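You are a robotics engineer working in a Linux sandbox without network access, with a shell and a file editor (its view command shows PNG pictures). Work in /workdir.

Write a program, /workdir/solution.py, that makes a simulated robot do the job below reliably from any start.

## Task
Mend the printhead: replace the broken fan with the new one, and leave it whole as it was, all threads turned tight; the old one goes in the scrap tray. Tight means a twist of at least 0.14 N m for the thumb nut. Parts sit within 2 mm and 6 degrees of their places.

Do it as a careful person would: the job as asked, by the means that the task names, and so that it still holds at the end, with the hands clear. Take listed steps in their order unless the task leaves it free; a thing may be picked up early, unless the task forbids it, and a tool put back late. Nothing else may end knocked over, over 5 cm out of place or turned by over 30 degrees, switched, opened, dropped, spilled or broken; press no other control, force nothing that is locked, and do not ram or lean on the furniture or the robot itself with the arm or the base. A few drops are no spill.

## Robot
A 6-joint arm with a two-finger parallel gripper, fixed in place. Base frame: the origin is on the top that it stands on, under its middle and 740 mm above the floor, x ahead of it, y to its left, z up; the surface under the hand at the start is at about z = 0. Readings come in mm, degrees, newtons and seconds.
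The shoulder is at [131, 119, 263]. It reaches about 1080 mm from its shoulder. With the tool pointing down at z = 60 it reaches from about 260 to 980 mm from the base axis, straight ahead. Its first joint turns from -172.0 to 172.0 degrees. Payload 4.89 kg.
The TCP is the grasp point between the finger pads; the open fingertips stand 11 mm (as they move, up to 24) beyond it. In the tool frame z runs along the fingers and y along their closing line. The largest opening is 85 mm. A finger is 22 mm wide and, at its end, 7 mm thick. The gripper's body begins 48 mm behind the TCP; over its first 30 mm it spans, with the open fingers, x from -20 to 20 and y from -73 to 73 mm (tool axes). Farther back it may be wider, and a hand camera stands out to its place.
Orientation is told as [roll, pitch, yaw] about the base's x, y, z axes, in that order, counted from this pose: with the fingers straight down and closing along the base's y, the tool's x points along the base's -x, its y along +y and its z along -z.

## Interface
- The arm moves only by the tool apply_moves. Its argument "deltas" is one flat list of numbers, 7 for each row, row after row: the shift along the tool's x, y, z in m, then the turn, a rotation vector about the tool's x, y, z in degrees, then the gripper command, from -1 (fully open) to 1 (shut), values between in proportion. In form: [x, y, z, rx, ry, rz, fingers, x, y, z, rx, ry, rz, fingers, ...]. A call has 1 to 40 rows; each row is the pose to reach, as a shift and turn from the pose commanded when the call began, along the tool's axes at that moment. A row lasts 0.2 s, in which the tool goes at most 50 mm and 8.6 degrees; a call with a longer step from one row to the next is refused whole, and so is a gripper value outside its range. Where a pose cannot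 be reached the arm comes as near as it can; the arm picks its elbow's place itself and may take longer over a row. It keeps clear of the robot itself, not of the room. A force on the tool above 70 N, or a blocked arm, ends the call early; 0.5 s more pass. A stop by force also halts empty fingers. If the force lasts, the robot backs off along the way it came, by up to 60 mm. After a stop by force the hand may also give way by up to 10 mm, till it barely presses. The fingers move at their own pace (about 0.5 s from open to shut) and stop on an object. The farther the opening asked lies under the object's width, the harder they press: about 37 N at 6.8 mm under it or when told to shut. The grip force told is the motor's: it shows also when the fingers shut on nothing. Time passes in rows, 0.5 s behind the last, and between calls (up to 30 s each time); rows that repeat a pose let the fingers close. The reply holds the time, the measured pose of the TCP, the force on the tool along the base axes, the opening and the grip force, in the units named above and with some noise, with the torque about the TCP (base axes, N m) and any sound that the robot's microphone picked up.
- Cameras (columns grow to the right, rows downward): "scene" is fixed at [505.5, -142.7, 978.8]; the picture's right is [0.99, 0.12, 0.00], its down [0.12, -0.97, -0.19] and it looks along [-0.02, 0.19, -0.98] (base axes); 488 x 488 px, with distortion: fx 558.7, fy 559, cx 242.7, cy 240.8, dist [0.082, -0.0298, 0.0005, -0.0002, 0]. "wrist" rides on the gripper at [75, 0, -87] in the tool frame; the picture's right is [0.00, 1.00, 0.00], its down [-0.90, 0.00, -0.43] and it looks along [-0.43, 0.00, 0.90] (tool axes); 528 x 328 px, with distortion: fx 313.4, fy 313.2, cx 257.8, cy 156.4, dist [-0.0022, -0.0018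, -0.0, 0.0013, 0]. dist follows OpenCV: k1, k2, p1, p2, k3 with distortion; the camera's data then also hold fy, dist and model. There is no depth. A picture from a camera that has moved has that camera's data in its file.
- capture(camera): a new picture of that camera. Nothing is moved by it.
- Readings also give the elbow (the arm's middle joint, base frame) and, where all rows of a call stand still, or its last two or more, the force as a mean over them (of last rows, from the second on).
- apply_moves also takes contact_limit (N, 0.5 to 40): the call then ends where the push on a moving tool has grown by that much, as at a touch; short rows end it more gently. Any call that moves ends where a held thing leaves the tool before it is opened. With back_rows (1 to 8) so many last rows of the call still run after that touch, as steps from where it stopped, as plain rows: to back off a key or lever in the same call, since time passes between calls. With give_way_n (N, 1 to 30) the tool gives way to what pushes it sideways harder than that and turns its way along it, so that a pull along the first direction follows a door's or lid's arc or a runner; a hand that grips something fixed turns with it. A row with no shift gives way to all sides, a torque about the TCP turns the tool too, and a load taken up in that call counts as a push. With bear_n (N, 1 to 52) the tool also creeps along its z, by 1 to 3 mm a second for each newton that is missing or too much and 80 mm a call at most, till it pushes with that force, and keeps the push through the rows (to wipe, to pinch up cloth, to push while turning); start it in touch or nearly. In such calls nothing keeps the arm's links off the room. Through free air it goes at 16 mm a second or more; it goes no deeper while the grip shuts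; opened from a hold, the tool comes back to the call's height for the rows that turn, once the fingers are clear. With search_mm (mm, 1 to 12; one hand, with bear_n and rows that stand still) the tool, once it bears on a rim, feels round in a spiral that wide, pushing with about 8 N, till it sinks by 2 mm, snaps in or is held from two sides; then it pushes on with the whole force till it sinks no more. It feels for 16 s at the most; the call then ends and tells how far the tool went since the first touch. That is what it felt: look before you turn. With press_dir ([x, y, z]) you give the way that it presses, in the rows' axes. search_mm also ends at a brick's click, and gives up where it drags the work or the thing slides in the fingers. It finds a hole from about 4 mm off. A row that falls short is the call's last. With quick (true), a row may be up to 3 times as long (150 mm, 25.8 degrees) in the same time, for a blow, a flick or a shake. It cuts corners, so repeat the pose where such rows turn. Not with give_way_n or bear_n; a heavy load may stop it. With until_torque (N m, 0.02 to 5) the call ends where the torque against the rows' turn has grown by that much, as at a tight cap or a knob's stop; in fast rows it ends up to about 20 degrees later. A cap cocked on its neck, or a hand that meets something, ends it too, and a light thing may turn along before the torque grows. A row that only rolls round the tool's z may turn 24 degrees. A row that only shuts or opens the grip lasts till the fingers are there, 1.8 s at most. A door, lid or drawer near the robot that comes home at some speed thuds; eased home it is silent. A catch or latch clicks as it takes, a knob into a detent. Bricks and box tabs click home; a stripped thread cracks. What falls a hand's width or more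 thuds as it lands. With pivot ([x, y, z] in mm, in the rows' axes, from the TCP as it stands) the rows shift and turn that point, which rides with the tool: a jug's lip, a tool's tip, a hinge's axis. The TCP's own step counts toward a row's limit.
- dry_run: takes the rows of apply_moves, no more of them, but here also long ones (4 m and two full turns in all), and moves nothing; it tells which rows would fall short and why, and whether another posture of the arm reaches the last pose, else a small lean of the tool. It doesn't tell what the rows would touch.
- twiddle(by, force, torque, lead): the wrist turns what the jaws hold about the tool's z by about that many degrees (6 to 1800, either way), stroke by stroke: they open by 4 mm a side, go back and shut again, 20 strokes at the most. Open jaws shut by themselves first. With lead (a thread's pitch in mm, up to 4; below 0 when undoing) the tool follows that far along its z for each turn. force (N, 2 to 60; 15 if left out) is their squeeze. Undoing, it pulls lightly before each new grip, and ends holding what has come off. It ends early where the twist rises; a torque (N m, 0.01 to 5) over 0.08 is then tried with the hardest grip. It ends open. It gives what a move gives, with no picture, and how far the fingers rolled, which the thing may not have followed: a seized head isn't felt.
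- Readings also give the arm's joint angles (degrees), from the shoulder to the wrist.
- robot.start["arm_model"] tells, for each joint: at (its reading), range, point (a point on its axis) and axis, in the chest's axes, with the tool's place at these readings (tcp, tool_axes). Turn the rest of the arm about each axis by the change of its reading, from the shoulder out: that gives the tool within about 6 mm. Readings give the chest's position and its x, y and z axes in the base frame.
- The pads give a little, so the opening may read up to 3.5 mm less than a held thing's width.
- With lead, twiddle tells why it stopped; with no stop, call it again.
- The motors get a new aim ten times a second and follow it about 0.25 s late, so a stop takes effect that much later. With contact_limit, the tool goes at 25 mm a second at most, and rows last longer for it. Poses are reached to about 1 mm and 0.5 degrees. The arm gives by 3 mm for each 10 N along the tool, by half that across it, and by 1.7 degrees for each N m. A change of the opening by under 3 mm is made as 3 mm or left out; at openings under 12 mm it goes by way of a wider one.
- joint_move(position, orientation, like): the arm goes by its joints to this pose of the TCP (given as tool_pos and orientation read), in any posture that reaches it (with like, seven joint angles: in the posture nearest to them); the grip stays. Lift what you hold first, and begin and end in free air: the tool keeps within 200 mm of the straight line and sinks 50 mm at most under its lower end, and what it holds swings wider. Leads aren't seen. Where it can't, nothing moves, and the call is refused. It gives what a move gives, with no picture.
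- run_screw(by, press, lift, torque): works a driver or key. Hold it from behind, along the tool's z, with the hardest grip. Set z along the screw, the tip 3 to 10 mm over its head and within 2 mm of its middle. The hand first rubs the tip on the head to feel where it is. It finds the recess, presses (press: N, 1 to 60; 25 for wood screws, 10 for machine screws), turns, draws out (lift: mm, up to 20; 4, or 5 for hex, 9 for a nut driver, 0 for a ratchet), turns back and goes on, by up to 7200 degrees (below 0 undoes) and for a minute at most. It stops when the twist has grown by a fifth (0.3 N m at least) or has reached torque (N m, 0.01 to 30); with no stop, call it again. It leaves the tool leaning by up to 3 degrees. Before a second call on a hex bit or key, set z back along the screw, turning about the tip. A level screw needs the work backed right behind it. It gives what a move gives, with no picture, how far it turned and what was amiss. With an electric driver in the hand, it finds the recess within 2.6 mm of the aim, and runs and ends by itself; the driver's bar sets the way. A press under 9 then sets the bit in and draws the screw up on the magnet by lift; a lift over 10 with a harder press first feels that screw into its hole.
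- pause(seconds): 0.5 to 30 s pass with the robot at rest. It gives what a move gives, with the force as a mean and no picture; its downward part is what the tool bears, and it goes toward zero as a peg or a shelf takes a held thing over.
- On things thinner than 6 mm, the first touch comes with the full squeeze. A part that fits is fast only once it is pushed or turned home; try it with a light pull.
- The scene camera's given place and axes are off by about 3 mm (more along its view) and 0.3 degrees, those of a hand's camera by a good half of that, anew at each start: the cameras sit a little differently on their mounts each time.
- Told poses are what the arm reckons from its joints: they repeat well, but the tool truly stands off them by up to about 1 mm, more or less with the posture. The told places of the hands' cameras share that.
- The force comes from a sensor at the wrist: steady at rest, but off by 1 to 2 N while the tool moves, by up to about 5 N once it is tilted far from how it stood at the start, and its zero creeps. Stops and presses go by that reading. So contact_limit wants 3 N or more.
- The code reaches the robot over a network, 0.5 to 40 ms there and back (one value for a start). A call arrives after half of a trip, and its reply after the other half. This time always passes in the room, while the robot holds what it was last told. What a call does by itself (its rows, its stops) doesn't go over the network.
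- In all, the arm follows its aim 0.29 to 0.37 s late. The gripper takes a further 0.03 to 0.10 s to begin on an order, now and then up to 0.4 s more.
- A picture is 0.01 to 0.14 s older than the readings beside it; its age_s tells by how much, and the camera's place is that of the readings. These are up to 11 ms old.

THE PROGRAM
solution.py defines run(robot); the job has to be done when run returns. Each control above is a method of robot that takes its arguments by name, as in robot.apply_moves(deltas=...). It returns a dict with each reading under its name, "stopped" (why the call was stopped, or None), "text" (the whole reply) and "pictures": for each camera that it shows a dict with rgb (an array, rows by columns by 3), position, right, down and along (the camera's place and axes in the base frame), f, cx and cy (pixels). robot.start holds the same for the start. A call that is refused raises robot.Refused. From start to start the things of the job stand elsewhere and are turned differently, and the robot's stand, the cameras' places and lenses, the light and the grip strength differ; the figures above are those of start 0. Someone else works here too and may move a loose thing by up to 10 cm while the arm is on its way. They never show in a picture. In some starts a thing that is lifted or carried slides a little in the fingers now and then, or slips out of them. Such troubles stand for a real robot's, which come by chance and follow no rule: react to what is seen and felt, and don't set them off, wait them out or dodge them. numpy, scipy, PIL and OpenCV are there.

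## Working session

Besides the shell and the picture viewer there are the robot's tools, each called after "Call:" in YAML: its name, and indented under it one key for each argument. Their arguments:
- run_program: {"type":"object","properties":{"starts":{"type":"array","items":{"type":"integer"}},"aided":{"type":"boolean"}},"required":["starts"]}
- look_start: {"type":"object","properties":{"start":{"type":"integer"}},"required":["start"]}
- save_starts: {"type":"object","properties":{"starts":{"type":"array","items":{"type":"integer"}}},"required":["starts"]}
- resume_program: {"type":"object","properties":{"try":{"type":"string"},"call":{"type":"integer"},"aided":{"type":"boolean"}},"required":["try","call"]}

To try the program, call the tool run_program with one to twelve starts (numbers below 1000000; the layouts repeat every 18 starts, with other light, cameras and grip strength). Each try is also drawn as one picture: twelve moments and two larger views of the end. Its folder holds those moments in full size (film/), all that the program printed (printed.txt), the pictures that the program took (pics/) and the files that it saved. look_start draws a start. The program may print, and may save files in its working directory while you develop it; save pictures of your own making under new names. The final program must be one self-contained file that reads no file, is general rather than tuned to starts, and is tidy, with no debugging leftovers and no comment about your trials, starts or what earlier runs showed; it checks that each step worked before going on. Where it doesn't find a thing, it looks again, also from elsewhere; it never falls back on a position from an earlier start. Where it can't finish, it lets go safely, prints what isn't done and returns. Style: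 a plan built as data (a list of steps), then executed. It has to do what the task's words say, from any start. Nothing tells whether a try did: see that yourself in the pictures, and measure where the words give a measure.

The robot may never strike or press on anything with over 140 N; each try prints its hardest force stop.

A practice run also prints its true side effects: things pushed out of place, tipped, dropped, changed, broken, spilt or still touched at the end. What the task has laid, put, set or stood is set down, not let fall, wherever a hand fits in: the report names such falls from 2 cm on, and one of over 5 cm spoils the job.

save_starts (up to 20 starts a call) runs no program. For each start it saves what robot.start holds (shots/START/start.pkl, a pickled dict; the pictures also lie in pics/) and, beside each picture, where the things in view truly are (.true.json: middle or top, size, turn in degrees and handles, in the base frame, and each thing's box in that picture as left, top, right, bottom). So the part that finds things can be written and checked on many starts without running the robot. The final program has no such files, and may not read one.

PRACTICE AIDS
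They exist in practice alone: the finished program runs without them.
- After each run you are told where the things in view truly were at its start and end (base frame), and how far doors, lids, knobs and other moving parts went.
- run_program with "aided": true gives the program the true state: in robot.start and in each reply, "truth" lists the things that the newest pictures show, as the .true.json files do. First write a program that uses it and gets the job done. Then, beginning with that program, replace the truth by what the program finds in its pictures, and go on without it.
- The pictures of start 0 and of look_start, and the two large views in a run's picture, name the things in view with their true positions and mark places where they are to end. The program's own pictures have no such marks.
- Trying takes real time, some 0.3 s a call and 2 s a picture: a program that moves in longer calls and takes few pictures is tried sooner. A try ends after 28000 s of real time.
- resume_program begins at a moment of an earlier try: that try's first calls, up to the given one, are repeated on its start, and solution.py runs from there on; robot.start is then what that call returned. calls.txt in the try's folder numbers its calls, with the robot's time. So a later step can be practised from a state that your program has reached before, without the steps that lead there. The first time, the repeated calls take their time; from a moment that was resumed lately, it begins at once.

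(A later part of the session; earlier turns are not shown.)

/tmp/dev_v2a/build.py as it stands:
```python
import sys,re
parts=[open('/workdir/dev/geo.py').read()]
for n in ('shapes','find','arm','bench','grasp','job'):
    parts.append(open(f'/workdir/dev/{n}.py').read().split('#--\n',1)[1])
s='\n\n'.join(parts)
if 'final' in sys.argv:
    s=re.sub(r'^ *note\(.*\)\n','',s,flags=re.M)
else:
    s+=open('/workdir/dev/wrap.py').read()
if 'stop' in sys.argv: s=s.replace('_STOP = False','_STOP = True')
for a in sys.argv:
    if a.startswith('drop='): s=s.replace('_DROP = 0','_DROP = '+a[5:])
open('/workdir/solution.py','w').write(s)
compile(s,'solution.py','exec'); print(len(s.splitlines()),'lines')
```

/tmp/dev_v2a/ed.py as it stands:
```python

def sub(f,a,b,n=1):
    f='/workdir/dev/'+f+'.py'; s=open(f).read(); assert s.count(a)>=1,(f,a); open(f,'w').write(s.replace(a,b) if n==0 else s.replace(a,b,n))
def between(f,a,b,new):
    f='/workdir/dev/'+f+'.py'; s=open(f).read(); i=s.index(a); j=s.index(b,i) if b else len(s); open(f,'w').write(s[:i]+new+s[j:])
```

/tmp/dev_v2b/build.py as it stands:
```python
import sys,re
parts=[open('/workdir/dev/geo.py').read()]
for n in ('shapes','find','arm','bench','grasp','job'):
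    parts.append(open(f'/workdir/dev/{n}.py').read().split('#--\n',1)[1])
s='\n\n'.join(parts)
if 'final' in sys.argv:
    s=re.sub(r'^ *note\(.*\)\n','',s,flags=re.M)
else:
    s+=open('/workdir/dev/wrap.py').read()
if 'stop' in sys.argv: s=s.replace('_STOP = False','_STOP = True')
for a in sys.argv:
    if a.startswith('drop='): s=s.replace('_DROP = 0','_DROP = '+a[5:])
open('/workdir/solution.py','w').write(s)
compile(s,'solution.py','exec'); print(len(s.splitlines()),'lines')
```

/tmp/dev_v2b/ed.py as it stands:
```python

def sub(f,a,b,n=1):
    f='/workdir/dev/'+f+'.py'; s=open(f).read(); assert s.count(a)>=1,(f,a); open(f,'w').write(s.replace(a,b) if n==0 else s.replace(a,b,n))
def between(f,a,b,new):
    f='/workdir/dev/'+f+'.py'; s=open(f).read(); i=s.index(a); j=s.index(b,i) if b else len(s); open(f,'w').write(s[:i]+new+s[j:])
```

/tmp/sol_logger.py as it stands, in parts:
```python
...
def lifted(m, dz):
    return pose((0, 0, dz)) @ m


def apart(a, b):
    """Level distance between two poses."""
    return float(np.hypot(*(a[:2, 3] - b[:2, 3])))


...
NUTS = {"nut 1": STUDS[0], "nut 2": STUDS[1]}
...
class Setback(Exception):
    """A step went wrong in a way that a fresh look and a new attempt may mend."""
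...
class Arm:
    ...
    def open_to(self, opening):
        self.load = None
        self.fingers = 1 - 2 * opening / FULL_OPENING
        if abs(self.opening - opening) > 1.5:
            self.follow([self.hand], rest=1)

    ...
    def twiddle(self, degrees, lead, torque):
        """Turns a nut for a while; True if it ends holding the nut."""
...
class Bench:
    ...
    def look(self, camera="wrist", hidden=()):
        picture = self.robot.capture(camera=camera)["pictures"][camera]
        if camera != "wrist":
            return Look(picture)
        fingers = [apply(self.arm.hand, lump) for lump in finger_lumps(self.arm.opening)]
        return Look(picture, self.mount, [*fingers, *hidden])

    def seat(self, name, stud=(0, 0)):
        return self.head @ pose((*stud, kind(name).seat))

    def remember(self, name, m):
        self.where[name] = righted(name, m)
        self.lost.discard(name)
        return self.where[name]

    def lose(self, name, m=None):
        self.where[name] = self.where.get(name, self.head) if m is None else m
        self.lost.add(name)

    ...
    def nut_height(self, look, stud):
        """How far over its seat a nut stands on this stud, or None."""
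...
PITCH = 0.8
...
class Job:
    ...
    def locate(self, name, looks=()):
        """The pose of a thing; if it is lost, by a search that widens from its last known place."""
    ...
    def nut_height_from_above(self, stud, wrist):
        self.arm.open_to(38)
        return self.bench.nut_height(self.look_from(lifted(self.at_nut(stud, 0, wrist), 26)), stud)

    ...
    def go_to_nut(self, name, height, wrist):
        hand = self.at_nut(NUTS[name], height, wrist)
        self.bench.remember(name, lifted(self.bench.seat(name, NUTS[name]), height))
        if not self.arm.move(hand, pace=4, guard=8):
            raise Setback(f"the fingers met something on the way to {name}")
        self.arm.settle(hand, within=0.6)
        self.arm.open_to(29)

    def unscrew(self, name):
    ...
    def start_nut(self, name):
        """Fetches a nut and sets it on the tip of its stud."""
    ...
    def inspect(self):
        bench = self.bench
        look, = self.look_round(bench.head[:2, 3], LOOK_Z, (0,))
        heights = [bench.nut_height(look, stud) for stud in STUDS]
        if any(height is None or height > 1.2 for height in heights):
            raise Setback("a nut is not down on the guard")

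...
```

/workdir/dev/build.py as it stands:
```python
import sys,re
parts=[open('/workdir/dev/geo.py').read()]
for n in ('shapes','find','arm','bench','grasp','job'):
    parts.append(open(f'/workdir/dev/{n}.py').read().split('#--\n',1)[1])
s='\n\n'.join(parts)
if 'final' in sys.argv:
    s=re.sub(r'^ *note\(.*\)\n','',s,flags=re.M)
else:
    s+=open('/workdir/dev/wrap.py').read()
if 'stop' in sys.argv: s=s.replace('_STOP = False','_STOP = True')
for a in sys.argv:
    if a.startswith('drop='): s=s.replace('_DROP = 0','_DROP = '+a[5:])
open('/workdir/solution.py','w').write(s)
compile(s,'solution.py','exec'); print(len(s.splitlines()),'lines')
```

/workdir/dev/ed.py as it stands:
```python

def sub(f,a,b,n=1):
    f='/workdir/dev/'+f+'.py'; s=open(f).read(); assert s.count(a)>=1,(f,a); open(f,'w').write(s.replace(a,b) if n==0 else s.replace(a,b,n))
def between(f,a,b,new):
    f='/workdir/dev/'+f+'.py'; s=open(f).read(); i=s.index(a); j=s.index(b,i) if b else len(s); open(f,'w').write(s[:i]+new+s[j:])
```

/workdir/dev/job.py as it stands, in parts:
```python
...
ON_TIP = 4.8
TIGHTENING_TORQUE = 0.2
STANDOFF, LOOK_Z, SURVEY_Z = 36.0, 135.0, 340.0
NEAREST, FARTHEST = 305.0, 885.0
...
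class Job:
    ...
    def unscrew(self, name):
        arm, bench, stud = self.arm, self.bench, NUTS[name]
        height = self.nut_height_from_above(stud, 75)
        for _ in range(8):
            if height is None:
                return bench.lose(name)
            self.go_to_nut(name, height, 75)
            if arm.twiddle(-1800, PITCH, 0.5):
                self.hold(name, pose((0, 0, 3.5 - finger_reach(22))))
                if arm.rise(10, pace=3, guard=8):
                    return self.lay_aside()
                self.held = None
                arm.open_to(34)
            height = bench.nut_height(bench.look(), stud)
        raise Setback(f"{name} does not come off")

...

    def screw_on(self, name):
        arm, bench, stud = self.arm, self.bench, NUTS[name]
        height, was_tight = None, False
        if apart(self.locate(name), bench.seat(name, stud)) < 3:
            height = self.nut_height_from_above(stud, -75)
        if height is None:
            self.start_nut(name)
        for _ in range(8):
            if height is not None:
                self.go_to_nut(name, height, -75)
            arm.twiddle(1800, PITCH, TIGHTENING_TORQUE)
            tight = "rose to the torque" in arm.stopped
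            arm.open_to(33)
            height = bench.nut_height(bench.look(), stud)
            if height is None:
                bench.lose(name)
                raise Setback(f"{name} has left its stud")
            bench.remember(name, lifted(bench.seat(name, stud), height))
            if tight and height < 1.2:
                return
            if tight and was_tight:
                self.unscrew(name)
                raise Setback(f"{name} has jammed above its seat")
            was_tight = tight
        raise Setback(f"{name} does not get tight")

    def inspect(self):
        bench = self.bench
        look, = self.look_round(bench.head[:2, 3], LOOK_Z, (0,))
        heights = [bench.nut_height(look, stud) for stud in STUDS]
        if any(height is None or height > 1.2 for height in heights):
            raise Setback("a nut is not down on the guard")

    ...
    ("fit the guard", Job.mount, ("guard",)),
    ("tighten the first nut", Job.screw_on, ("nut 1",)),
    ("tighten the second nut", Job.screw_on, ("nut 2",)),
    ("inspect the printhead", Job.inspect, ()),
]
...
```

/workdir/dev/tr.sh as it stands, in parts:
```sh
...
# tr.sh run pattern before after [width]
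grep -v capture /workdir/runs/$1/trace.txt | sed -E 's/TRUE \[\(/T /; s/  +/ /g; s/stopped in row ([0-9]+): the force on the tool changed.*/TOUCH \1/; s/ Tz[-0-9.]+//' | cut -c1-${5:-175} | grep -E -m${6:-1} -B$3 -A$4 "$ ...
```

Call:
run_program:
  starts: [37,41,44,47]
  aided: true

```text
start 37: the program ran to its end; ended at 565 s after 194 calls; force stops 0; side effects: none; picture: runs/029_start37/film.png
truly, at the start (base frame, mm): new fan middle [373.0, 279.0, 8.0], turned -33.0 degrees; fan duct middle [420.0, 130.0, 68.0], turned 0.0 degrees; fan guard middle [410.0, 130.0, 79.0], turned 0.0 degrees; thumb nut middle [430.0, 150.0, 91.0], turned 0.0 degrees; thumb nut middle [390.0, 110.0, 91.0], turned 0.0 degrees; broken fan middle [410.0, 130.0, 54.0], turned 0.0 degrees; scrap tray top [632.0, 158.0, 4.0], turned 70.0 degrees; leaflet middle [482.0, 446.0, 133.0], turned 5.0 degrees; scrap tray middle [632.0, 158.0, 15.0], turned 70.0 degrees
truly, at the end (base frame, mm): new fan middle [373.0, 279.0, 8.0], turned -33.0 degrees; fan duct middle [420.0, 130.0, 68.0], turned 0.0 degrees; fan guard middle [410.0, 130.0, 79.0], turned 0.0 degrees; thumb nut middle [430.0, 150.0, 91.0], turned -33.0 degrees; thumb nut middle [390.0, 110.0, 91.0], turned -38.0 degrees; broken fan middle [410.0, 130.0, 53.0], turned 0.0 degrees; scrap tray top [632.0, 158.0, 4.0], turned 70.0 degrees; scrap tray middle [632.0, 158.0, 15.0], turned 70.0 degrees; leaflet middle [482.0, 446.0, 133.0], turned 5.0 degrees

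nut 1 ['-21,-33', '-27,-34', '-22,-36?', '-32,-32,-33']

nut 2 ['-22,-32', '-26,-34', '-29,-33', '-36,-36,-38?']

start 41: the program ran to its end; ended at 540 s after 214 calls; force stops 0; side effects: none; picture: runs/029_start41/film.png
truly, at the start (base frame, mm): new fan middle [165.0, -540.0, 8.0], turned -83.0 degrees; fan duct middle [180.0, -419.0, 68.0], turned -90.0 degrees; fan guard middle [180.0, -410.0, 79.0], turned -90.0 degrees; thumb nut middle [200.0, -430.0, 91.0], turned -90.0 degrees; thumb nut middle [160.0, -390.0, 91.0], turned -90.0 degrees; broken fan middle [180.0, -410.0, 54.0], turned -90.0 degrees; scrap tray top [185.0, -670.0, 4.0], turned -90.0 degrees
truly, at the end (base frame, mm): new fan middle [165.0, -540.0, 8.0], turned -83.0 degrees; fan duct middle [180.0, -419.0, 68.0], turned -90.0 degrees; fan guard middle [180.0, -410.0, 79.0], turned -90.0 degrees; thumb nut middle [200.0, -430.0, 91.0], turned -131.0 degrees; thumb nut middle [160.0, -390.0, 91.0], turned -131.0 degrees; broken fan middle [180.0, -410.0, 53.0], turned -90.0 degrees; scrap tray top [185.0, -670.0, 4.0], turned -90.0 degrees; scrap tray middle [185.0, -670.0, 15.0], turned -90.0 degrees; leaflet middle [479.0, -449.0, 133.0], turned -84.0 degrees

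nut 1 ['-28,-34', '-20,-35', '-21,-34', '-38,-38,-41?']

nut 2 ['-24,-34', '-20,-29', '-28,-36', '-38,-39,-41?']

start 44: the program ran to its end; ended at 521 s after 176 calls; force stops 0; side effects: none; picture: runs/029_start44/film.png
truly, at the start (base frame, mm): new fan middle [634.0, 139.0, 8.0], turned -128.0 degrees; fan duct middle [520.0, 80.0, 68.0], turned 0.0 degrees; fan guard middle [510.0, 80.0, 79.0], turned 0.0 degrees; thumb nut middle [530.0, 100.0, 91.0], turned 0.0 degrees; thumb nut middle [490.0, 60.0, 91.0], turned 0.0 degrees; broken fan middle [510.0, 80.0, 54.0], turned 0.0 degrees; scrap tray top [770.0, 85.0, 4.0], turned 0.0 degrees
truly, at the end (base frame, mm): new fan middle [634.0, 139.0, 8.0], turned -128.0 degrees; fan duct middle [520.0, 80.0, 68.0], turned 0.0 degrees; fan guard middle [510.0, 80.0, 79.0], turned 0.0 degrees; thumb nut middle [530.0, 100.0, 91.0], turned -36.0 degrees; thumb nut middle [490.0, 60.0, 91.0], turned -37.0 degrees; broken fan middle [510.0, 80.0, 53.0], turned 0.0 degrees; scrap tray top [770.0, 85.0, 4.0], turned 0.0 degrees; scrap tray middle [770.0, 85.0, 15.0], turned 0.0 degrees; leaflet middle [600.0, 383.0, 133.0], turned 5.0 degrees

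nut 1 ['-25,-33', '-17,-28', '-22,-29', '-25,-33,-36?']

nut 2 ['-19,-29', '-28,-29', '-29,-32', '-28,-34,-37?']

start 47: the program ran to its end; ended at 526 s after 194 calls; force stops 0; side effects: none; picture: runs/029_start47/film.png
truly, at the start (base frame, mm): new fan middle [312.0, -306.0, 8.0], turned 84.0 degrees; fan duct middle [424.0, -240.0, 68.0], turned -45.0 degrees; fan guard middle [417.0, -233.0, 79.0], turned -45.0 degrees; thumb nut middle [445.0, -233.0, 91.0], turned -45.0 degrees; thumb nut middle [389.0, -233.0, 91.0], turned -45.0 degrees; broken fan middle [417.0, -233.0, 54.0], turned -45.0 degrees; scrap tray top [557.0, -392.0, 4.0], turned -99.0 degrees; leaflet middle [624.0, 21.0, 133.0], turned -52.0 degrees; scrap tray middle [557.0, -392.0, 15.0], turned -99.0 degrees
truly, at the end (base frame, mm): new fan middle [312.0, -306.0, 8.0], turned 84.0 degrees; fan duct middle [424.0, -240.0, 68.0], turned -45.0 degrees; fan guard middle [417.0, -233.0, 79.0], turned -45.0 degrees; thumb nut middle [445.0, -233.0, 91.0], turned -81.0 degrees; thumb nut middle [389.0, -233.0, 91.0], turned -80.0 degrees; broken fan middle [417.0, -233.0, 53.0], turned -45.0 degrees; scrap tray top [557.0, -392.0, 4.0], turned -99.0 degrees; scrap tray middle [557.0, -392.0, 15.0], turned -99.0 degrees; leaflet middle [624.0, 21.0, 133.0], turned -52.0 degrees

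nut 1 ['-20,-28', '-26,-34', '-22,-32', '-32,-33,-36?']
nut 2 ['-25,-29', '-29,-30', '-28,-29', '-29,-31,-35']
```

```bash
cd /workdir/dev; cat > p1.py <<'E'
from ed import *
sub('job','TIGHTENING_TORQUE = 0.2\n','SNUG_TORQUE, FINAL_TORQUES = 0.2, (0.26, 0.23, 0.2)\n')
sub('job','''    def screw_on(self, name):
''','''    def turn_down(self, degrees, torque):
        """Turns the nut between the fingers clockwise; True if the twist rose to this torque."""
        self.arm.twiddle(degrees, PITCH, torque)
        reached = "rose to the torque" in self.arm.stopped
        self.arm.open_to(33)
        return reached

    def screw_on(self, name):
''')
between('job','        arm, bench, stud = self.arm, self.bench, NUTS[name]\n        height, was_tight','    def inspect(','''        bench, stud = self.bench, NUTS[name]
        height, was_snug = None, False
        if apart(self.locate(name), bench.seat(name, stud)) < 3:
            height = self.nut_height_from_above(stud, -75)
        if height is None:
            self.start_nut(name)
        for _ in range(8):
            if height is not None:
                self.go_to_nut(name, height, -75)
            snug = self.turn_down(1800, SNUG_TORQUE)
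            height = bench.nut_height(bench.look(), stud)
            if height is None:
                bench.lose(name)
                raise Setback(f"{name} has left its stud")
            bench.remember(name, lifted(bench.seat(name, stud), height))
            if snug and height < 1.2:
                return
            if snug and was_snug:
                self.unscrew(name)
                raise Setback(f"{name} has jammed above its seat")
            was_snug = snug
        raise Setback(f"{name} does not get down onto the guard")

    def tighten(self, name):
        """Gives a snug nut the greatest of the final torques that the pads bear without slipping."""
        height = self.nut_height_from_above(NUTS[name], -75)
        if height is None or height > 1.2:
            self.screw_on(name)
        for torque in FINAL_TORQUES:
            self.go_to_nut(name, 0, -75)
            if self.turn_down(100, torque):
                return
        raise Setback(f"{name} does not get tight")

''')
sub('job','''    ("tighten the first nut", Job.screw_on, ("nut 1",)),
    ("tighten the second nut", Job.screw_on, ("nut 2",)),
''','''    ("screw the first nut on", Job.screw_on, ("nut 1",)),
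    ("screw the second nut on", Job.screw_on, ("nut 2",)),
    ("tighten the first nut", Job.tighten, ("nut 1",)),
    ("tighten the second nut", Job.tighten, ("nut 2",)),
''')
E
python3 p1.py; cd ..; python3 dev/build.py drop=0.2
```

```text
1863 lines
```

Call:
run_program:
  starts: [59,60,61,62,63,64,65,66,74,77]
  aided: true

```text
start 59: the program ran to its end; ended at 1033 s after 449 calls; force stops 0; side effects: none; picture: runs/030_start59/film.png
truly, at the start (base frame, mm): new fan middle [165.0, -540.0, 8.0], turned -83.0 degrees; fan duct middle [180.0, -420.0, 68.0], turned -90.0 degrees; fan guard middle [180.0, -410.0, 79.0], turned -90.0 degrees; thumb nut middle [200.0, -430.0, 91.0], turned -90.0 degrees; thumb nut middle [160.0, -390.0, 91.0], turned -90.0 degrees; broken fan middle [180.0, -410.0, 54.0], turned -90.0 degrees; scrap tray top [185.0, -670.0, 4.0], turned -90.0 degrees; scrap tray middle [185.0, -670.0, 15.0], turned -90.0 degrees
truly, at the end (base frame, mm): new fan middle [180.0, -410.0, 53.0], turned -90.0 degrees; fan duct middle [180.0, -420.0, 68.0], turned -90.0 degrees; fan guard middle [180.0, -410.0, 79.0], turned -90.0 degrees; thumb nut middle [200.0, -430.0, 91.0], turned -77.0 degrees; thumb nut middle [160.0, -390.0, 91.0], turned -81.0 degrees; broken fan middle [184.0, -670.0, 12.0], turned -90.0 degrees; scrap tray top [185.0, -670.0, 4.0], turned -90.0 degrees; leaflet middle [479.0, -449.0, 133.0], turned -84.0 degrees; scrap tray middle [185.0, -670.0, 15.0], turned -90.0 degrees
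done: inspect the printhead

start 60: the program ran to its end; ended at 1419 s after 668 calls; force stops 0; side effects: none; picture: runs/030_start60/film.png
truly, at the start (base frame, mm): new fan middle [467.0, -314.0, 8.0], turned 53.0 degrees; fan duct middle [353.0, -311.0, 68.0], turned -45.0 degrees; fan guard middle [346.0, -304.0, 79.0], turned -45.0 degrees; thumb nut middle [375.0, -304.0, 91.0], turned -45.0 degrees; thumb nut middle [318.0, -304.0, 91.0], turned -45.0 degrees; broken fan middle [346.0, -304.0, 54.0], turned -45.0 degrees; scrap tray top [433.0, -455.0, 4.0], turned 69.0 degrees; scrap tray middle [433.0, -455.0, 15.0], turned 69.0 degrees
truly, at the end (base frame, mm): new fan middle [347.0, -304.0, 53.0], turned -135.0 degrees; fan duct middle [353.0, -311.0, 68.0], turned -45.0 degrees; fan guard middle [346.0, -304.0, 79.0], turned -45.0 degrees; thumb nut middle [375.0, -304.0, 91.0], turned -123.0 degrees; thumb nut middle [318.0, -304.0, 91.0], turned -22.0 degrees; broken fan middle [433.0, -457.0, 12.0], turned -112.0 degrees; scrap tray top [433.0, -455.0, 4.0], turned 69.0 degrees; scrap tray middle [433.0, -455.0, 15.0], turned 69.0 degrees; leaflet middle [603.0, -144.0, 133.0], turned -37.0 degrees
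take the duct off: the part slipped out of the fingers
fit the new fan: the part slipped out of the fingers
fit the duct: the duct is not where it was
fit the duct: the part slipped out of the fingers
fit the duct: the part slipped out of the fingers
done: inspect the printhead

start 61: the program ran to its end; ended at 1115 s after 457 calls; force stops 0; side effects: none; picture: runs/030_start61/film.png
truly, at the start (base frame, mm): new fan middle [546.0, -333.0, 8.0], turned 45.0 degrees; fan duct middle [495.0, -240.0, 68.0], turned -45.0 degrees; fan guard middle [488.0, -233.0, 79.0], turned -45.0 degrees; thumb nut middle [516.0, -233.0, 91.0], turned -45.0 degrees; thumb nut middle [460.0, -233.0, 91.0], turned -45.0 degrees; broken fan middle [488.0, -233.0, 54.0], turned -45.0 degrees; scrap tray top [675.0, -414.0, 4.0], turned -45.0 degrees; scrap tray middle [675.0, -414.0, 15.0], turned -45.0 degrees; leaflet middle [714.0, -145.0, 133.0], turned -49.0 degrees
truly, at the end (base frame, mm): new fan middle [488.0, -233.0, 53.0], turned 45.0 degrees; fan duct middle [495.0, -240.0, 68.0], turned -45.0 degrees; fan guard middle [488.0, -233.0, 79.0], turned -45.0 degrees; thumb nut middle [516.0, -233.0, 91.0], turned 60.0 degrees; thumb nut middle [460.0, -233.0, 91.0], turned -31.0 degrees; broken fan middle [675.0, -414.0, 12.0], turned -46.0 degrees; scrap tray top [675.0, -414.0, 4.0], turned -45.0 degrees; leaflet middle [714.0, -145.0, 133.0], turned -49.0 degrees; scrap tray middle [675.0, -414.0, 15.0], turned -45.0 degrees
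fit the duct: the duct is not where it was
fit the guard: the part slipped out of the fingers
done: inspect the printhead

start 62: the program ran to its end; ended at 1346 s after 887 calls; force stops 0; side effects: head scrap was pushed out of place; picture: runs/030_start62/film.png
truly, at the start (base frame, mm): new fan middle [634.0, 139.0, 8.0], turned -128.0 degrees; fan duct middle [520.0, 80.0, 68.0], turned 0.0 degrees; fan guard middle [510.0, 80.0, 79.0], turned 0.0 degrees; thumb nut middle [530.0, 100.0, 91.0], turned 0.0 degrees; thumb nut middle [490.0, 60.0, 91.0], turned 0.0 degrees; broken fan middle [510.0, 80.0, 54.0], turned 0.0 degrees; scrap tray top [770.0, 85.0, 4.0], turned 0.0 degrees; thing middle [70.0, 374.0, 83.0], turned 180.0 degrees; leaflet middle [600.0, 383.0, 133.0], turned 5.0 degrees
truly, at the end (base frame, mm): new fan middle [632.0, 141.0, 8.0], turned -130.0 degrees; fan duct middle [556.0, -115.0, 7.0], turned 21.0 degrees; fan guard middle [451.0, 190.0, 5.0], turned 0.0 degrees; thumb nut middle [550.0, 179.0, 8.0], turned 26.0 degrees; thumb nut middle [461.0, 12.0, 8.0], turned 31.0 degrees; broken fan middle [409.0, 52.0, 8.0], turned -111.0 degrees; scrap tray top [465.0, -73.0, 11.0], turned -53.0 degrees; scrap tray middle [464.0, -71.0, 22.0], turned -53.0 degrees; leaflet middle [600.0, 383.0, 133.0], turned 5.0 degrees
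put the broken fan in the scrap tray: something is in the way in the tray
put the broken fan in the scrap tray: the hand met something on its way down
put the broken fan in the scrap tray: the hand met something on its way down
put the broken fan in the scrap tray: the part slipped out of the fingers
put the broken fan in the scrap tray: the fingers did not get hold of the old fan
put the broken fan in the scrap tray: the part slipped out of the fingers
put the broken fan in the scrap tray: something is in the way in the tray
Not done: put the broken fan in the scrap tray; fit the new fan; fit the duct; fit the guard; screw the first 
empty the hand: the part slipped out of the fingers

start 63: the program ran to its end; ended at 1148 s after 509 calls; force stops 0; side effects: none; picture: runs/030_start63/film.png
truly, at the start (base frame, mm): new fan middle [547.0, -369.0, 8.0], turned -9.0 degrees; fan duct middle [424.0, -311.0, 68.0], turned -45.0 degrees; fan guard middle [417.0, -304.0, 79.0], turned -45.0 degrees; thumb nut middle [445.0, -304.0, 91.0], turned -45.0 degrees; thumb nut middle [389.0, -304.0, 91.0], turned -45.0 degrees; broken fan middle [417.0, -304.0, 54.0], turned -45.0 degrees; scrap tray top [605.0, -484.0, 4.0], turned -45.0 degrees; leaflet middle [586.0, -76.0, 133.0], turned -40.0 degrees; thing middle [314.0, 215.0, 83.0], turned 135.0 degrees
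truly, at the end (base frame, mm): new fan middle [417.0, -304.0, 53.0], turned -45.0 degrees; fan duct middle [424.0, -310.0, 68.0], turned -45.0 degrees; fan guard middle [418.0, -304.0, 79.0], turned -45.0 degrees; thumb nut middle [445.0, -304.0, 91.0], turned -44.0 degrees; thumb nut middle [389.0, -304.0, 91.0], turned 59.0 degrees; broken fan middle [605.0, -485.0, 12.0], turned -45.0 degrees; scrap tray top [605.0, -484.0, 4.0], turned -45.0 degrees; leaflet middle [586.0, -76.0, 133.0], turned -40.0 degrees; scrap tray middle [605.0, -484.0, 15.0], turned -45.0 degrees
undo the second nut: the part slipped out of the fingers
take the duct off: the part slipped out of the fingers
done: inspect the printhead

start 64: the program ran to its end; ended at 1182 s after 465 calls; force stops 0; side effects: none; picture: runs/030_start64/film.png
truly, at the start (base frame, mm): new fan middle [197.0, 811.0, 8.0], turned 66.0 degrees; fan duct middle [180.0, 681.0, 68.0], turned -90.0 degrees; fan guard middle [180.0, 690.0, 79.0], turned -90.0 degrees; thumb nut middle [200.0, 670.0, 91.0], turned -90.0 degrees; thumb nut middle [160.0, 710.0, 91.0], turned -90.0 degrees; broken fan middle [180.0, 690.0, 54.0], turned -90.0 degrees; scrap tray top [185.0, 430.0, 4.0], turned -90.0 degrees; scrap tray middle [185.0, 430.0, 15.0], turned -90.0 degrees
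truly, at the end (base frame, mm): new fan middle [180.0, 690.0, 53.0], turned 90.0 degrees; fan duct middle [179.0, 681.0, 68.0], turned -90.0 degrees; fan guard middle [180.0, 690.0, 79.0], turned -90.0 degrees; thumb nut middle [200.0, 670.0, 91.0], turned 117.0 degrees; thumb nut middle [160.0, 710.0, 91.0], turned 53.0 degrees; broken fan middle [185.0, 431.0, 12.0], turned -90.0 degrees; scrap tray top [185.0, 430.0, 4.0], turned -90.0 degrees; scrap tray middle [185.0, 430.0, 15.0], turned -90.0 degrees; leaflet middle [495.0, 594.0, 133.0], turned -82.0 degrees
undo the first nut: the part slipped out of the fingers
take the guard off: the part slipped out of the fingers
take the guard off: the fingers did not get hold of the guard
take the duct off: the part slipped out of the fingers
done: inspect the printhead

start 65: the program ran to its end; ended at 1141 s after 477 calls; force stops 0; side effects: none; picture: runs/030_start65/film.png
truly, at the start (base frame, mm): new fan middle [312.0, -306.0, 8.0], turned 84.0 degrees; fan duct middle [424.0, -240.0, 68.0], turned -45.0 degrees; fan guard middle [417.0, -233.0, 79.0], turned -45.0 degrees; thumb nut middle [445.0, -233.0, 91.0], turned -45.0 degrees; thumb nut middle [389.0, -233.0, 91.0], turned -45.0 degrees; broken fan middle [417.0, -233.0, 54.0], turned -45.0 degrees; scrap tray top [557.0, -392.0, 4.0], turned -99.0 degrees; scrap tray middle [557.0, -392.0, 15.0], turned -99.0 degrees
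truly, at the end (base frame, mm): new fan middle [417.0, -234.0, 53.0], turned 135.0 degrees; fan duct middle [424.0, -240.0, 68.0], turned -45.0 degrees; fan guard middle [418.0, -233.0, 79.0], turned -45.0 degrees; thumb nut middle [445.0, -233.0, 91.0], turned -34.0 degrees; thumb nut middle [389.0, -233.0, 91.0], turned 176.0 degrees; broken fan middle [557.0, -392.0, 12.0], turned -99.0 degrees; scrap tray top [557.0, -392.0, 4.0], turned -99.0 degrees; scrap tray middle [557.0, -392.0, 15.0], turned -99.0 degrees; leaflet middle [624.0, 21.0, 133.0], turned -52.0 degrees
put the broken fan in the scrap tray: the part slipped out of the fingers
put the broken fan in the scrap tray: the part slipped out of the fingers
done: inspect the printhead

start 66: the program ran to its end; ended at 1154 s after 471 calls; force stops 0; side effects: none; picture: runs/030_start66/film.png
truly, at the start (base frame, mm): new fan middle [67.0, 725.0, 8.0], turned -50.0 degrees; fan duct middle [180.0, 780.0, 68.0], turned -90.0 degrees; fan guard middle [180.0, 790.0, 79.0], turned -90.0 degrees; thumb nut middle [200.0, 770.0, 91.0], turned -90.0 degrees; thumb nut middle [160.0, 810.0, 91.0], turned -90.0 degrees; broken fan middle [180.0, 790.0, 54.0], turned -90.0 degrees; scrap tray top [185.0, 530.0, 4.0], turned -90.0 degrees; scrap tray middle [185.0, 530.0, 15.0], turned -90.0 degrees
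truly, at the end (base frame, mm): new fan middle [180.0, 790.0, 53.0], turned 0.0 degrees; fan duct middle [180.0, 780.0, 68.0], turned -90.0 degrees; fan guard middle [180.0, 790.0, 79.0], turned -90.0 degrees; thumb nut middle [200.0, 770.0, 91.0], turned -71.0 degrees; thumb nut middle [160.0, 810.0, 91.0], turned 49.0 degrees; broken fan middle [185.0, 531.0, 12.0], turned -90.0 degrees; scrap tray top [185.0, 530.0, 4.0], turned -90.0 degrees; leaflet middle [475.0, 788.0, 133.0], turned -93.0 degrees; scrap tray middle [185.0, 530.0, 15.0], turned -90.0 degrees
fit the new fan: the new fan is not where it was
fit the duct: the part slipped out of the fingers
done: inspect the printhead

start 74: the program ran to its end; ended at 1458 s after 894 calls; force stops 0; side effects: none; picture: runs/030_start74/film.png
truly, at the start (base frame, mm): new fan middle [64.0, -517.0, 8.0], turned -40.0 degrees; fan duct middle [180.0, -470.0, 68.0], turned -90.0 degrees; fan guard middle [180.0, -460.0, 79.0], turned -90.0 degrees; thumb nut middle [200.0, -480.0, 91.0], turned -90.0 degrees; thumb nut middle [160.0, -440.0, 91.0], turned -90.0 degrees; broken fan middle [180.0, -460.0, 54.0], turned -90.0 degrees; scrap tray top [166.0, -688.0, 4.0], turned -6.0 degrees; scrap tray middle [166.0, -688.0, 15.0], turned -6.0 degrees
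truly, at the end (base frame, mm): new fan middle [180.0, -460.0, 53.0], turned 0.0 degrees; fan duct middle [180.0, -469.0, 68.0], turned -90.0 degrees; fan guard middle [180.0, -460.0, 79.0], turned -90.0 degrees; thumb nut middle [200.0, -480.0, 91.0], turned -46.0 degrees; thumb nut middle [160.0, -440.0, 91.0], turned -16.0 degrees; broken fan middle [165.0, -693.0, 12.0], turned -7.0 degrees; scrap tray top [166.0, -688.0, 4.0], turned -6.0 degrees; leaflet middle [413.0, -479.0, 133.0], turned -99.0 degrees; scrap tray middle [166.0, -688.0, 15.0], turned -6.0 degrees
undo the first nut: the part slipped out of the fingers
put the broken fan in the scrap tray: the part slipped out of the fingers
fit the duct: the part slipped out of the fingers
screw the second nut on: the part slipped out of the fingers
screw the second nut on: the part slipped out of the fingers
done: inspect the printhead

start 77: the program ran to its end; ended at 1161 s after 578 calls; force stops 0; side effects: none; picture: runs/030_start77/film.png
truly, at the start (base frame, mm): new fan middle [165.0, -540.0, 8.0], turned -83.0 degrees; fan duct middle [180.0, -419.0, 68.0], turned -90.0 degrees; fan guard middle [180.0, -410.0, 79.0], turned -90.0 degrees; thumb nut middle [200.0, -430.0, 91.0], turned -90.0 degrees; thumb nut middle [160.0, -390.0, 91.0], turned -90.0 degrees; broken fan middle [180.0, -410.0, 54.0], turned -90.0 degrees; scrap tray top [185.0, -670.0, 4.0], turned -90.0 degrees; leaflet middle [479.0, -449.0, 133.0], turned -84.0 degrees; scrap tray middle [185.0, -670.0, 15.0], turned -90.0 degrees; thing middle [505.0, -870.0, 83.0], turned 90.0 degrees
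truly, at the end (base frame, mm): new fan middle [180.0, -410.0, 53.0], turned -90.0 degrees; fan duct middle [180.0, -420.0, 68.0], turned -90.0 degrees; fan guard middle [180.0, -410.0, 79.0], turned -90.0 degrees; thumb nut middle [200.0, -430.0, 91.0], turned -84.0 degrees; thumb nut middle [160.0, -390.0, 91.0], turned -81.0 degrees; broken fan middle [185.0, -671.0, 12.0], turned -90.0 degrees; scrap tray top [185.0, -670.0, 4.0], turned -90.0 degrees; leaflet middle [479.0, -449.0, 133.0], turned -84.0 degrees; scrap tray middle [185.0, -670.0, 15.0], turned -90.0 degrees
take the duct off: the part slipped out of the fingers
fit the new fan: the part slipped out of the fingers
fit the duct: the part slipped out of the fingers
done: inspect the printhead
```

```bash
cd /workdir; sed -n '/== done: take the duct off/,$p' runs/030_start62/trace.txt | grep -v -E "capture|dry" | sed -E 's/TRUE \[\(/T /; s/  +/ /g; s/stopped in row ([0-9]+): the force on the tool changed.*/TOUCH \1/; s/ Tz[-0-9.]+//; s/ j7 [-0-9.]+//; s/ t[0-9.]+ / /' | cut -c1-135 | head -48; grep "identify tray" runs/030_start62/trace.txt | cut -c1-150
```

```text
== done: take the duct off
 # grasp old fan [ 0. 0. 16.3 0. 0. 0. ] 50 0.42 1.19 T [510.0, 80.0, 54.0], 0.0, 0)]
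218 apply [2] [569.4, -50.2, 62.8] [0.6, 0.0, 0.1] F[0.4, 0.7, 1.4] w64.0 f0.1 
220 apply [12] [509.6, 79.5, 135.5] [0.2, 0.2, 0.0] F[0.4, 0.2, 1.2] w64.0 f0.0 
221 apply [5, 6] [509.3, 79.4, 120.8] [-0.3, 0.2, 0.0] F[0.5, 0.5, 1.6] w64.0 f0.0 
 # confirm old fan [509.37 79.69 54. ] yaw -0.1 tilt 0.2 merit 0.85 T [510.0, 80.0, 54.0], 0.0, 0)]
223 apply [13, 7] [509.6, 80.3, 70.8] [0.2, -0.1, 0.0] F[0.5, 0.3, 1.2] w64.0 f0.0 
224 apply [2] [509.6, 79.4, 70.6] [0.2, -0.1, 0.0] F[0.3, 0.2, 1.4] w64.0 f0.0 
225 apply [3] [509.6, 79.8, 70.8] [0.0, -0.2, 0.0] F[0.3, 0.8, 1.6] w49.9 f32.6 
 # held old fan [508.91 79.61 53.85] yaw 0.0 tilt 0.2 merit 0.80 [ -0.75 -0.19 -16.95 -0.02 0.01 0.02] T [510.0, 79.0, 54.0], 0.0, 0)]
227 apply [13, 14] [509.4, 79.9, 118.1] [0.0, -0.1, 0.0] F[-0.1, 1.0, 0.8] w49.9 f32.8 
230 apply [32] [771.4, 83.5, 63.0] [0.0, -0.2, 0.0] F[0.1, 0.4, 1.0] w49.9 f32.8 
 # held old fan [770.3 83.87 44.06] yaw 0.2 tilt 25.0 merit 0.34 [ -1.16 0.37 -18.94 0.38 -24.83 0.21] T [764.0, 83.0, 29.0], 0.0, 54)]
 # confirm tray [769.44 85.13 14.33] yaw -0.1 tilt 0.1 merit 0.89 T [770.0, 85.0, 15.0], 0.0, 0)]
233 apply [1] [770.4, 85.2, 63.1] [0.0, 0.2, -0.6] F[0.7, 0.0, 3.2] w49.9 f32.7 
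234 apply [7, 5] [770.3, 85.2, 63.0] [0.0, 0.4, -0.6] F[-0.2, 0.3, 2.4] w49.9 f32.9 TOUCH 2
== put the broken fan in the scrap tray: something is in the way in the tray
 # spot [670.4 49.91 24.12] 1.78
246 apply [16] [670.8, 50.0, 61.2] [0.1, -0.3, -0.5] F[2.5, 1.5, 6.3] w49.9 f32.9 
247 apply [8, 6] [670.6, 49.9, 60.3] [0.1, 0.0, -0.5] F[0.3, 0.5, 1.3] w49.9 f32.7 TOUCH 3
248 apply [1] [670.3, 50.0, 75.3] [0.1, -0.1, -0.5] F[0.1, 0.3, 0.4] w49.9 f32.3 
== put the broken fan in the scrap tray: the hand met something on its way down
 # spot [670.4 -0.09 24.12] 1.47
254 apply [11] [670.4, -0.1, 60.4] [-0.3, -0.1, -0.4] F[-0.2, 0.9, 0.8] w49.9 f32.6 
255 apply [8, 6] [670.6, -0.2, 59.4] [-0.3, -0.1, -0.5] F[0.0, 0.9, 0.8] w49.9 f32.5 TOUCH 3
256 apply [1] [670.7, -0.2, 74.7] [-0.3, -0.1, -0.5] F[0.0, 0.4, 0.9] w49.9 f32.8 
== put the broken fan in the scrap tray: the hand met something on its way down
 # spot [620.4 29.91 24.12] 3.02
261 apply [11] [620.3, 29.7, 61.3] [0.2, -0.1, -0.5] F[0.5, 0.3, 2.1] w49.9 f32.6 
262 apply [8, 6] [620.3, 29.6, 58.7] [0.2, -0.1, -0.5] F[0.5, 0.2, 1.4] w49.9 f32.3 TOUCH 3
263 apply [1] [620.2, 29.7, 73.8] [0.2, -0.1, -0.5] F[0.4, 0.5, 0.8] w49.9 f32.3 
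== put the broken fan in the scrap tray: the hand met something on its way down
 # spot [470.39 -80.49 24.12] 3.49
266 apply [24] [470.6, -80.1, 61.2] [-0.1, 0.1, -30.5] F[0.4, 0.9, 2.4] w49.9 f32.7 
267 apply [8, 6] [470.9, -80.3, 60.6] [-0.1, 0.1, -30.5] F[1.0, 0.5, 2.0] w49.9 f32.8 TOUCH 2
268 apply [1] [470.1, -80.3, 75.8] [-0.1, 0.1, -30.5] F[-0.2, 0.4, 0.8] w49.9 f32.6 
== put the broken fan in the scrap tray: the hand met something on its way down
 # spot [420.39 -60.49 24.12] 0.92
277 INJECT drop of old fan at [420.6, -60.8, 59.1]
277 apply [11] [420.6, -60.8, 59.1] [0.1, 0.1, -30.5] F[0.5, 0.5, 1.4] w58.9 f0.1 a held thing left the tool
== put the broken fan in the scrap tray: the part slipped out of the fingers
278 apply [2] [420.6, -60.8, 59.1] [0.1, 0.1, -30.5] F[0.2, 0.6, 1.4] w84.6 f0.0 
281 apply [23] [419.3, -60.3, 230.5] [-0.1, 0.2, 89.0] F[0.3, 0.3, 1.0] w84.6 f0.0 
285 apply [21] [419.6, -60.3, 229.5] [0.1, 0.0, -31.0] F[-0.1, 0.4, 1.4] w84.6 f0.1 
289 apply [21] [420.2, -60.4, 230.0] [-0.1, 0.0, -151.0] F[0.2, 0.6, 1.4] w84.6 f0.0 
293 apply [8] [425.6, -69.6, 134.2] [-0.2, -0.1, -151.9] F[0.4, 0.5, 1.8] w84.6 f0.1 
297 apply [21] [426.1, -69.2, 134.9] [-0.1, -0.1, -31.7] F[0.4, 0.4, 1.4] w84.6 f0.0 
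301 apply [21] [426.2, -69.0, 134.4] [0.1, -0.1, 88.1] F[0.2, 1.0, 1.2] w84.6 f0.2 
   # identify tray [770.03  84.51  14.54] yaw -0.2 tilt 0.1 merit 0.96 TRUE [([770.0, 85.0, 15.0], 0.0, 0)]
   # identify tray [460.56 -69.86  14.57] yaw -53.5 tilt 0.1 merit 0.65 TRUE [([462.0, -70.0, 22.0], -53.0, 7)]
   # identify tray [461.12 -70.36  14.76] yaw -53.4 tilt 0.1 merit 0.62 TRUE [([462.0, -70.0, 22.0], -53.0, 7)]
   # identify tray [461.44 -70.62  15.17] yaw -53.3 tilt 0.0 merit 0.61 TRUE [([462.0, -70.0, 22.0], -53.0, 7)]
   # identify tray [461.55 -70.64  15.02] yaw -53.3 tilt 0.1 merit 0.62 TRUE [([462.0, -70.0, 22.0], -53.0, 7)]
   # identify tray [461.95 -71.06  15.07] yaw -53.3 tilt 0.1 merit 0.61 TRUE [([463.0, -71.0, 22.0], -53.0, 7)]
   # identify tray [462.33 -71.12  14.92] yaw -53.3 tilt 0.1 merit 0.59 TRUE [([463.0, -71.0, 22.0], -53.0, 7)]
   # identify tray [462.77 -71.51  14.98] yaw -53.4 tilt 0.1 merit 0.63 TRUE [([464.0, -71.0, 22.0], -53.0, 7)]
```

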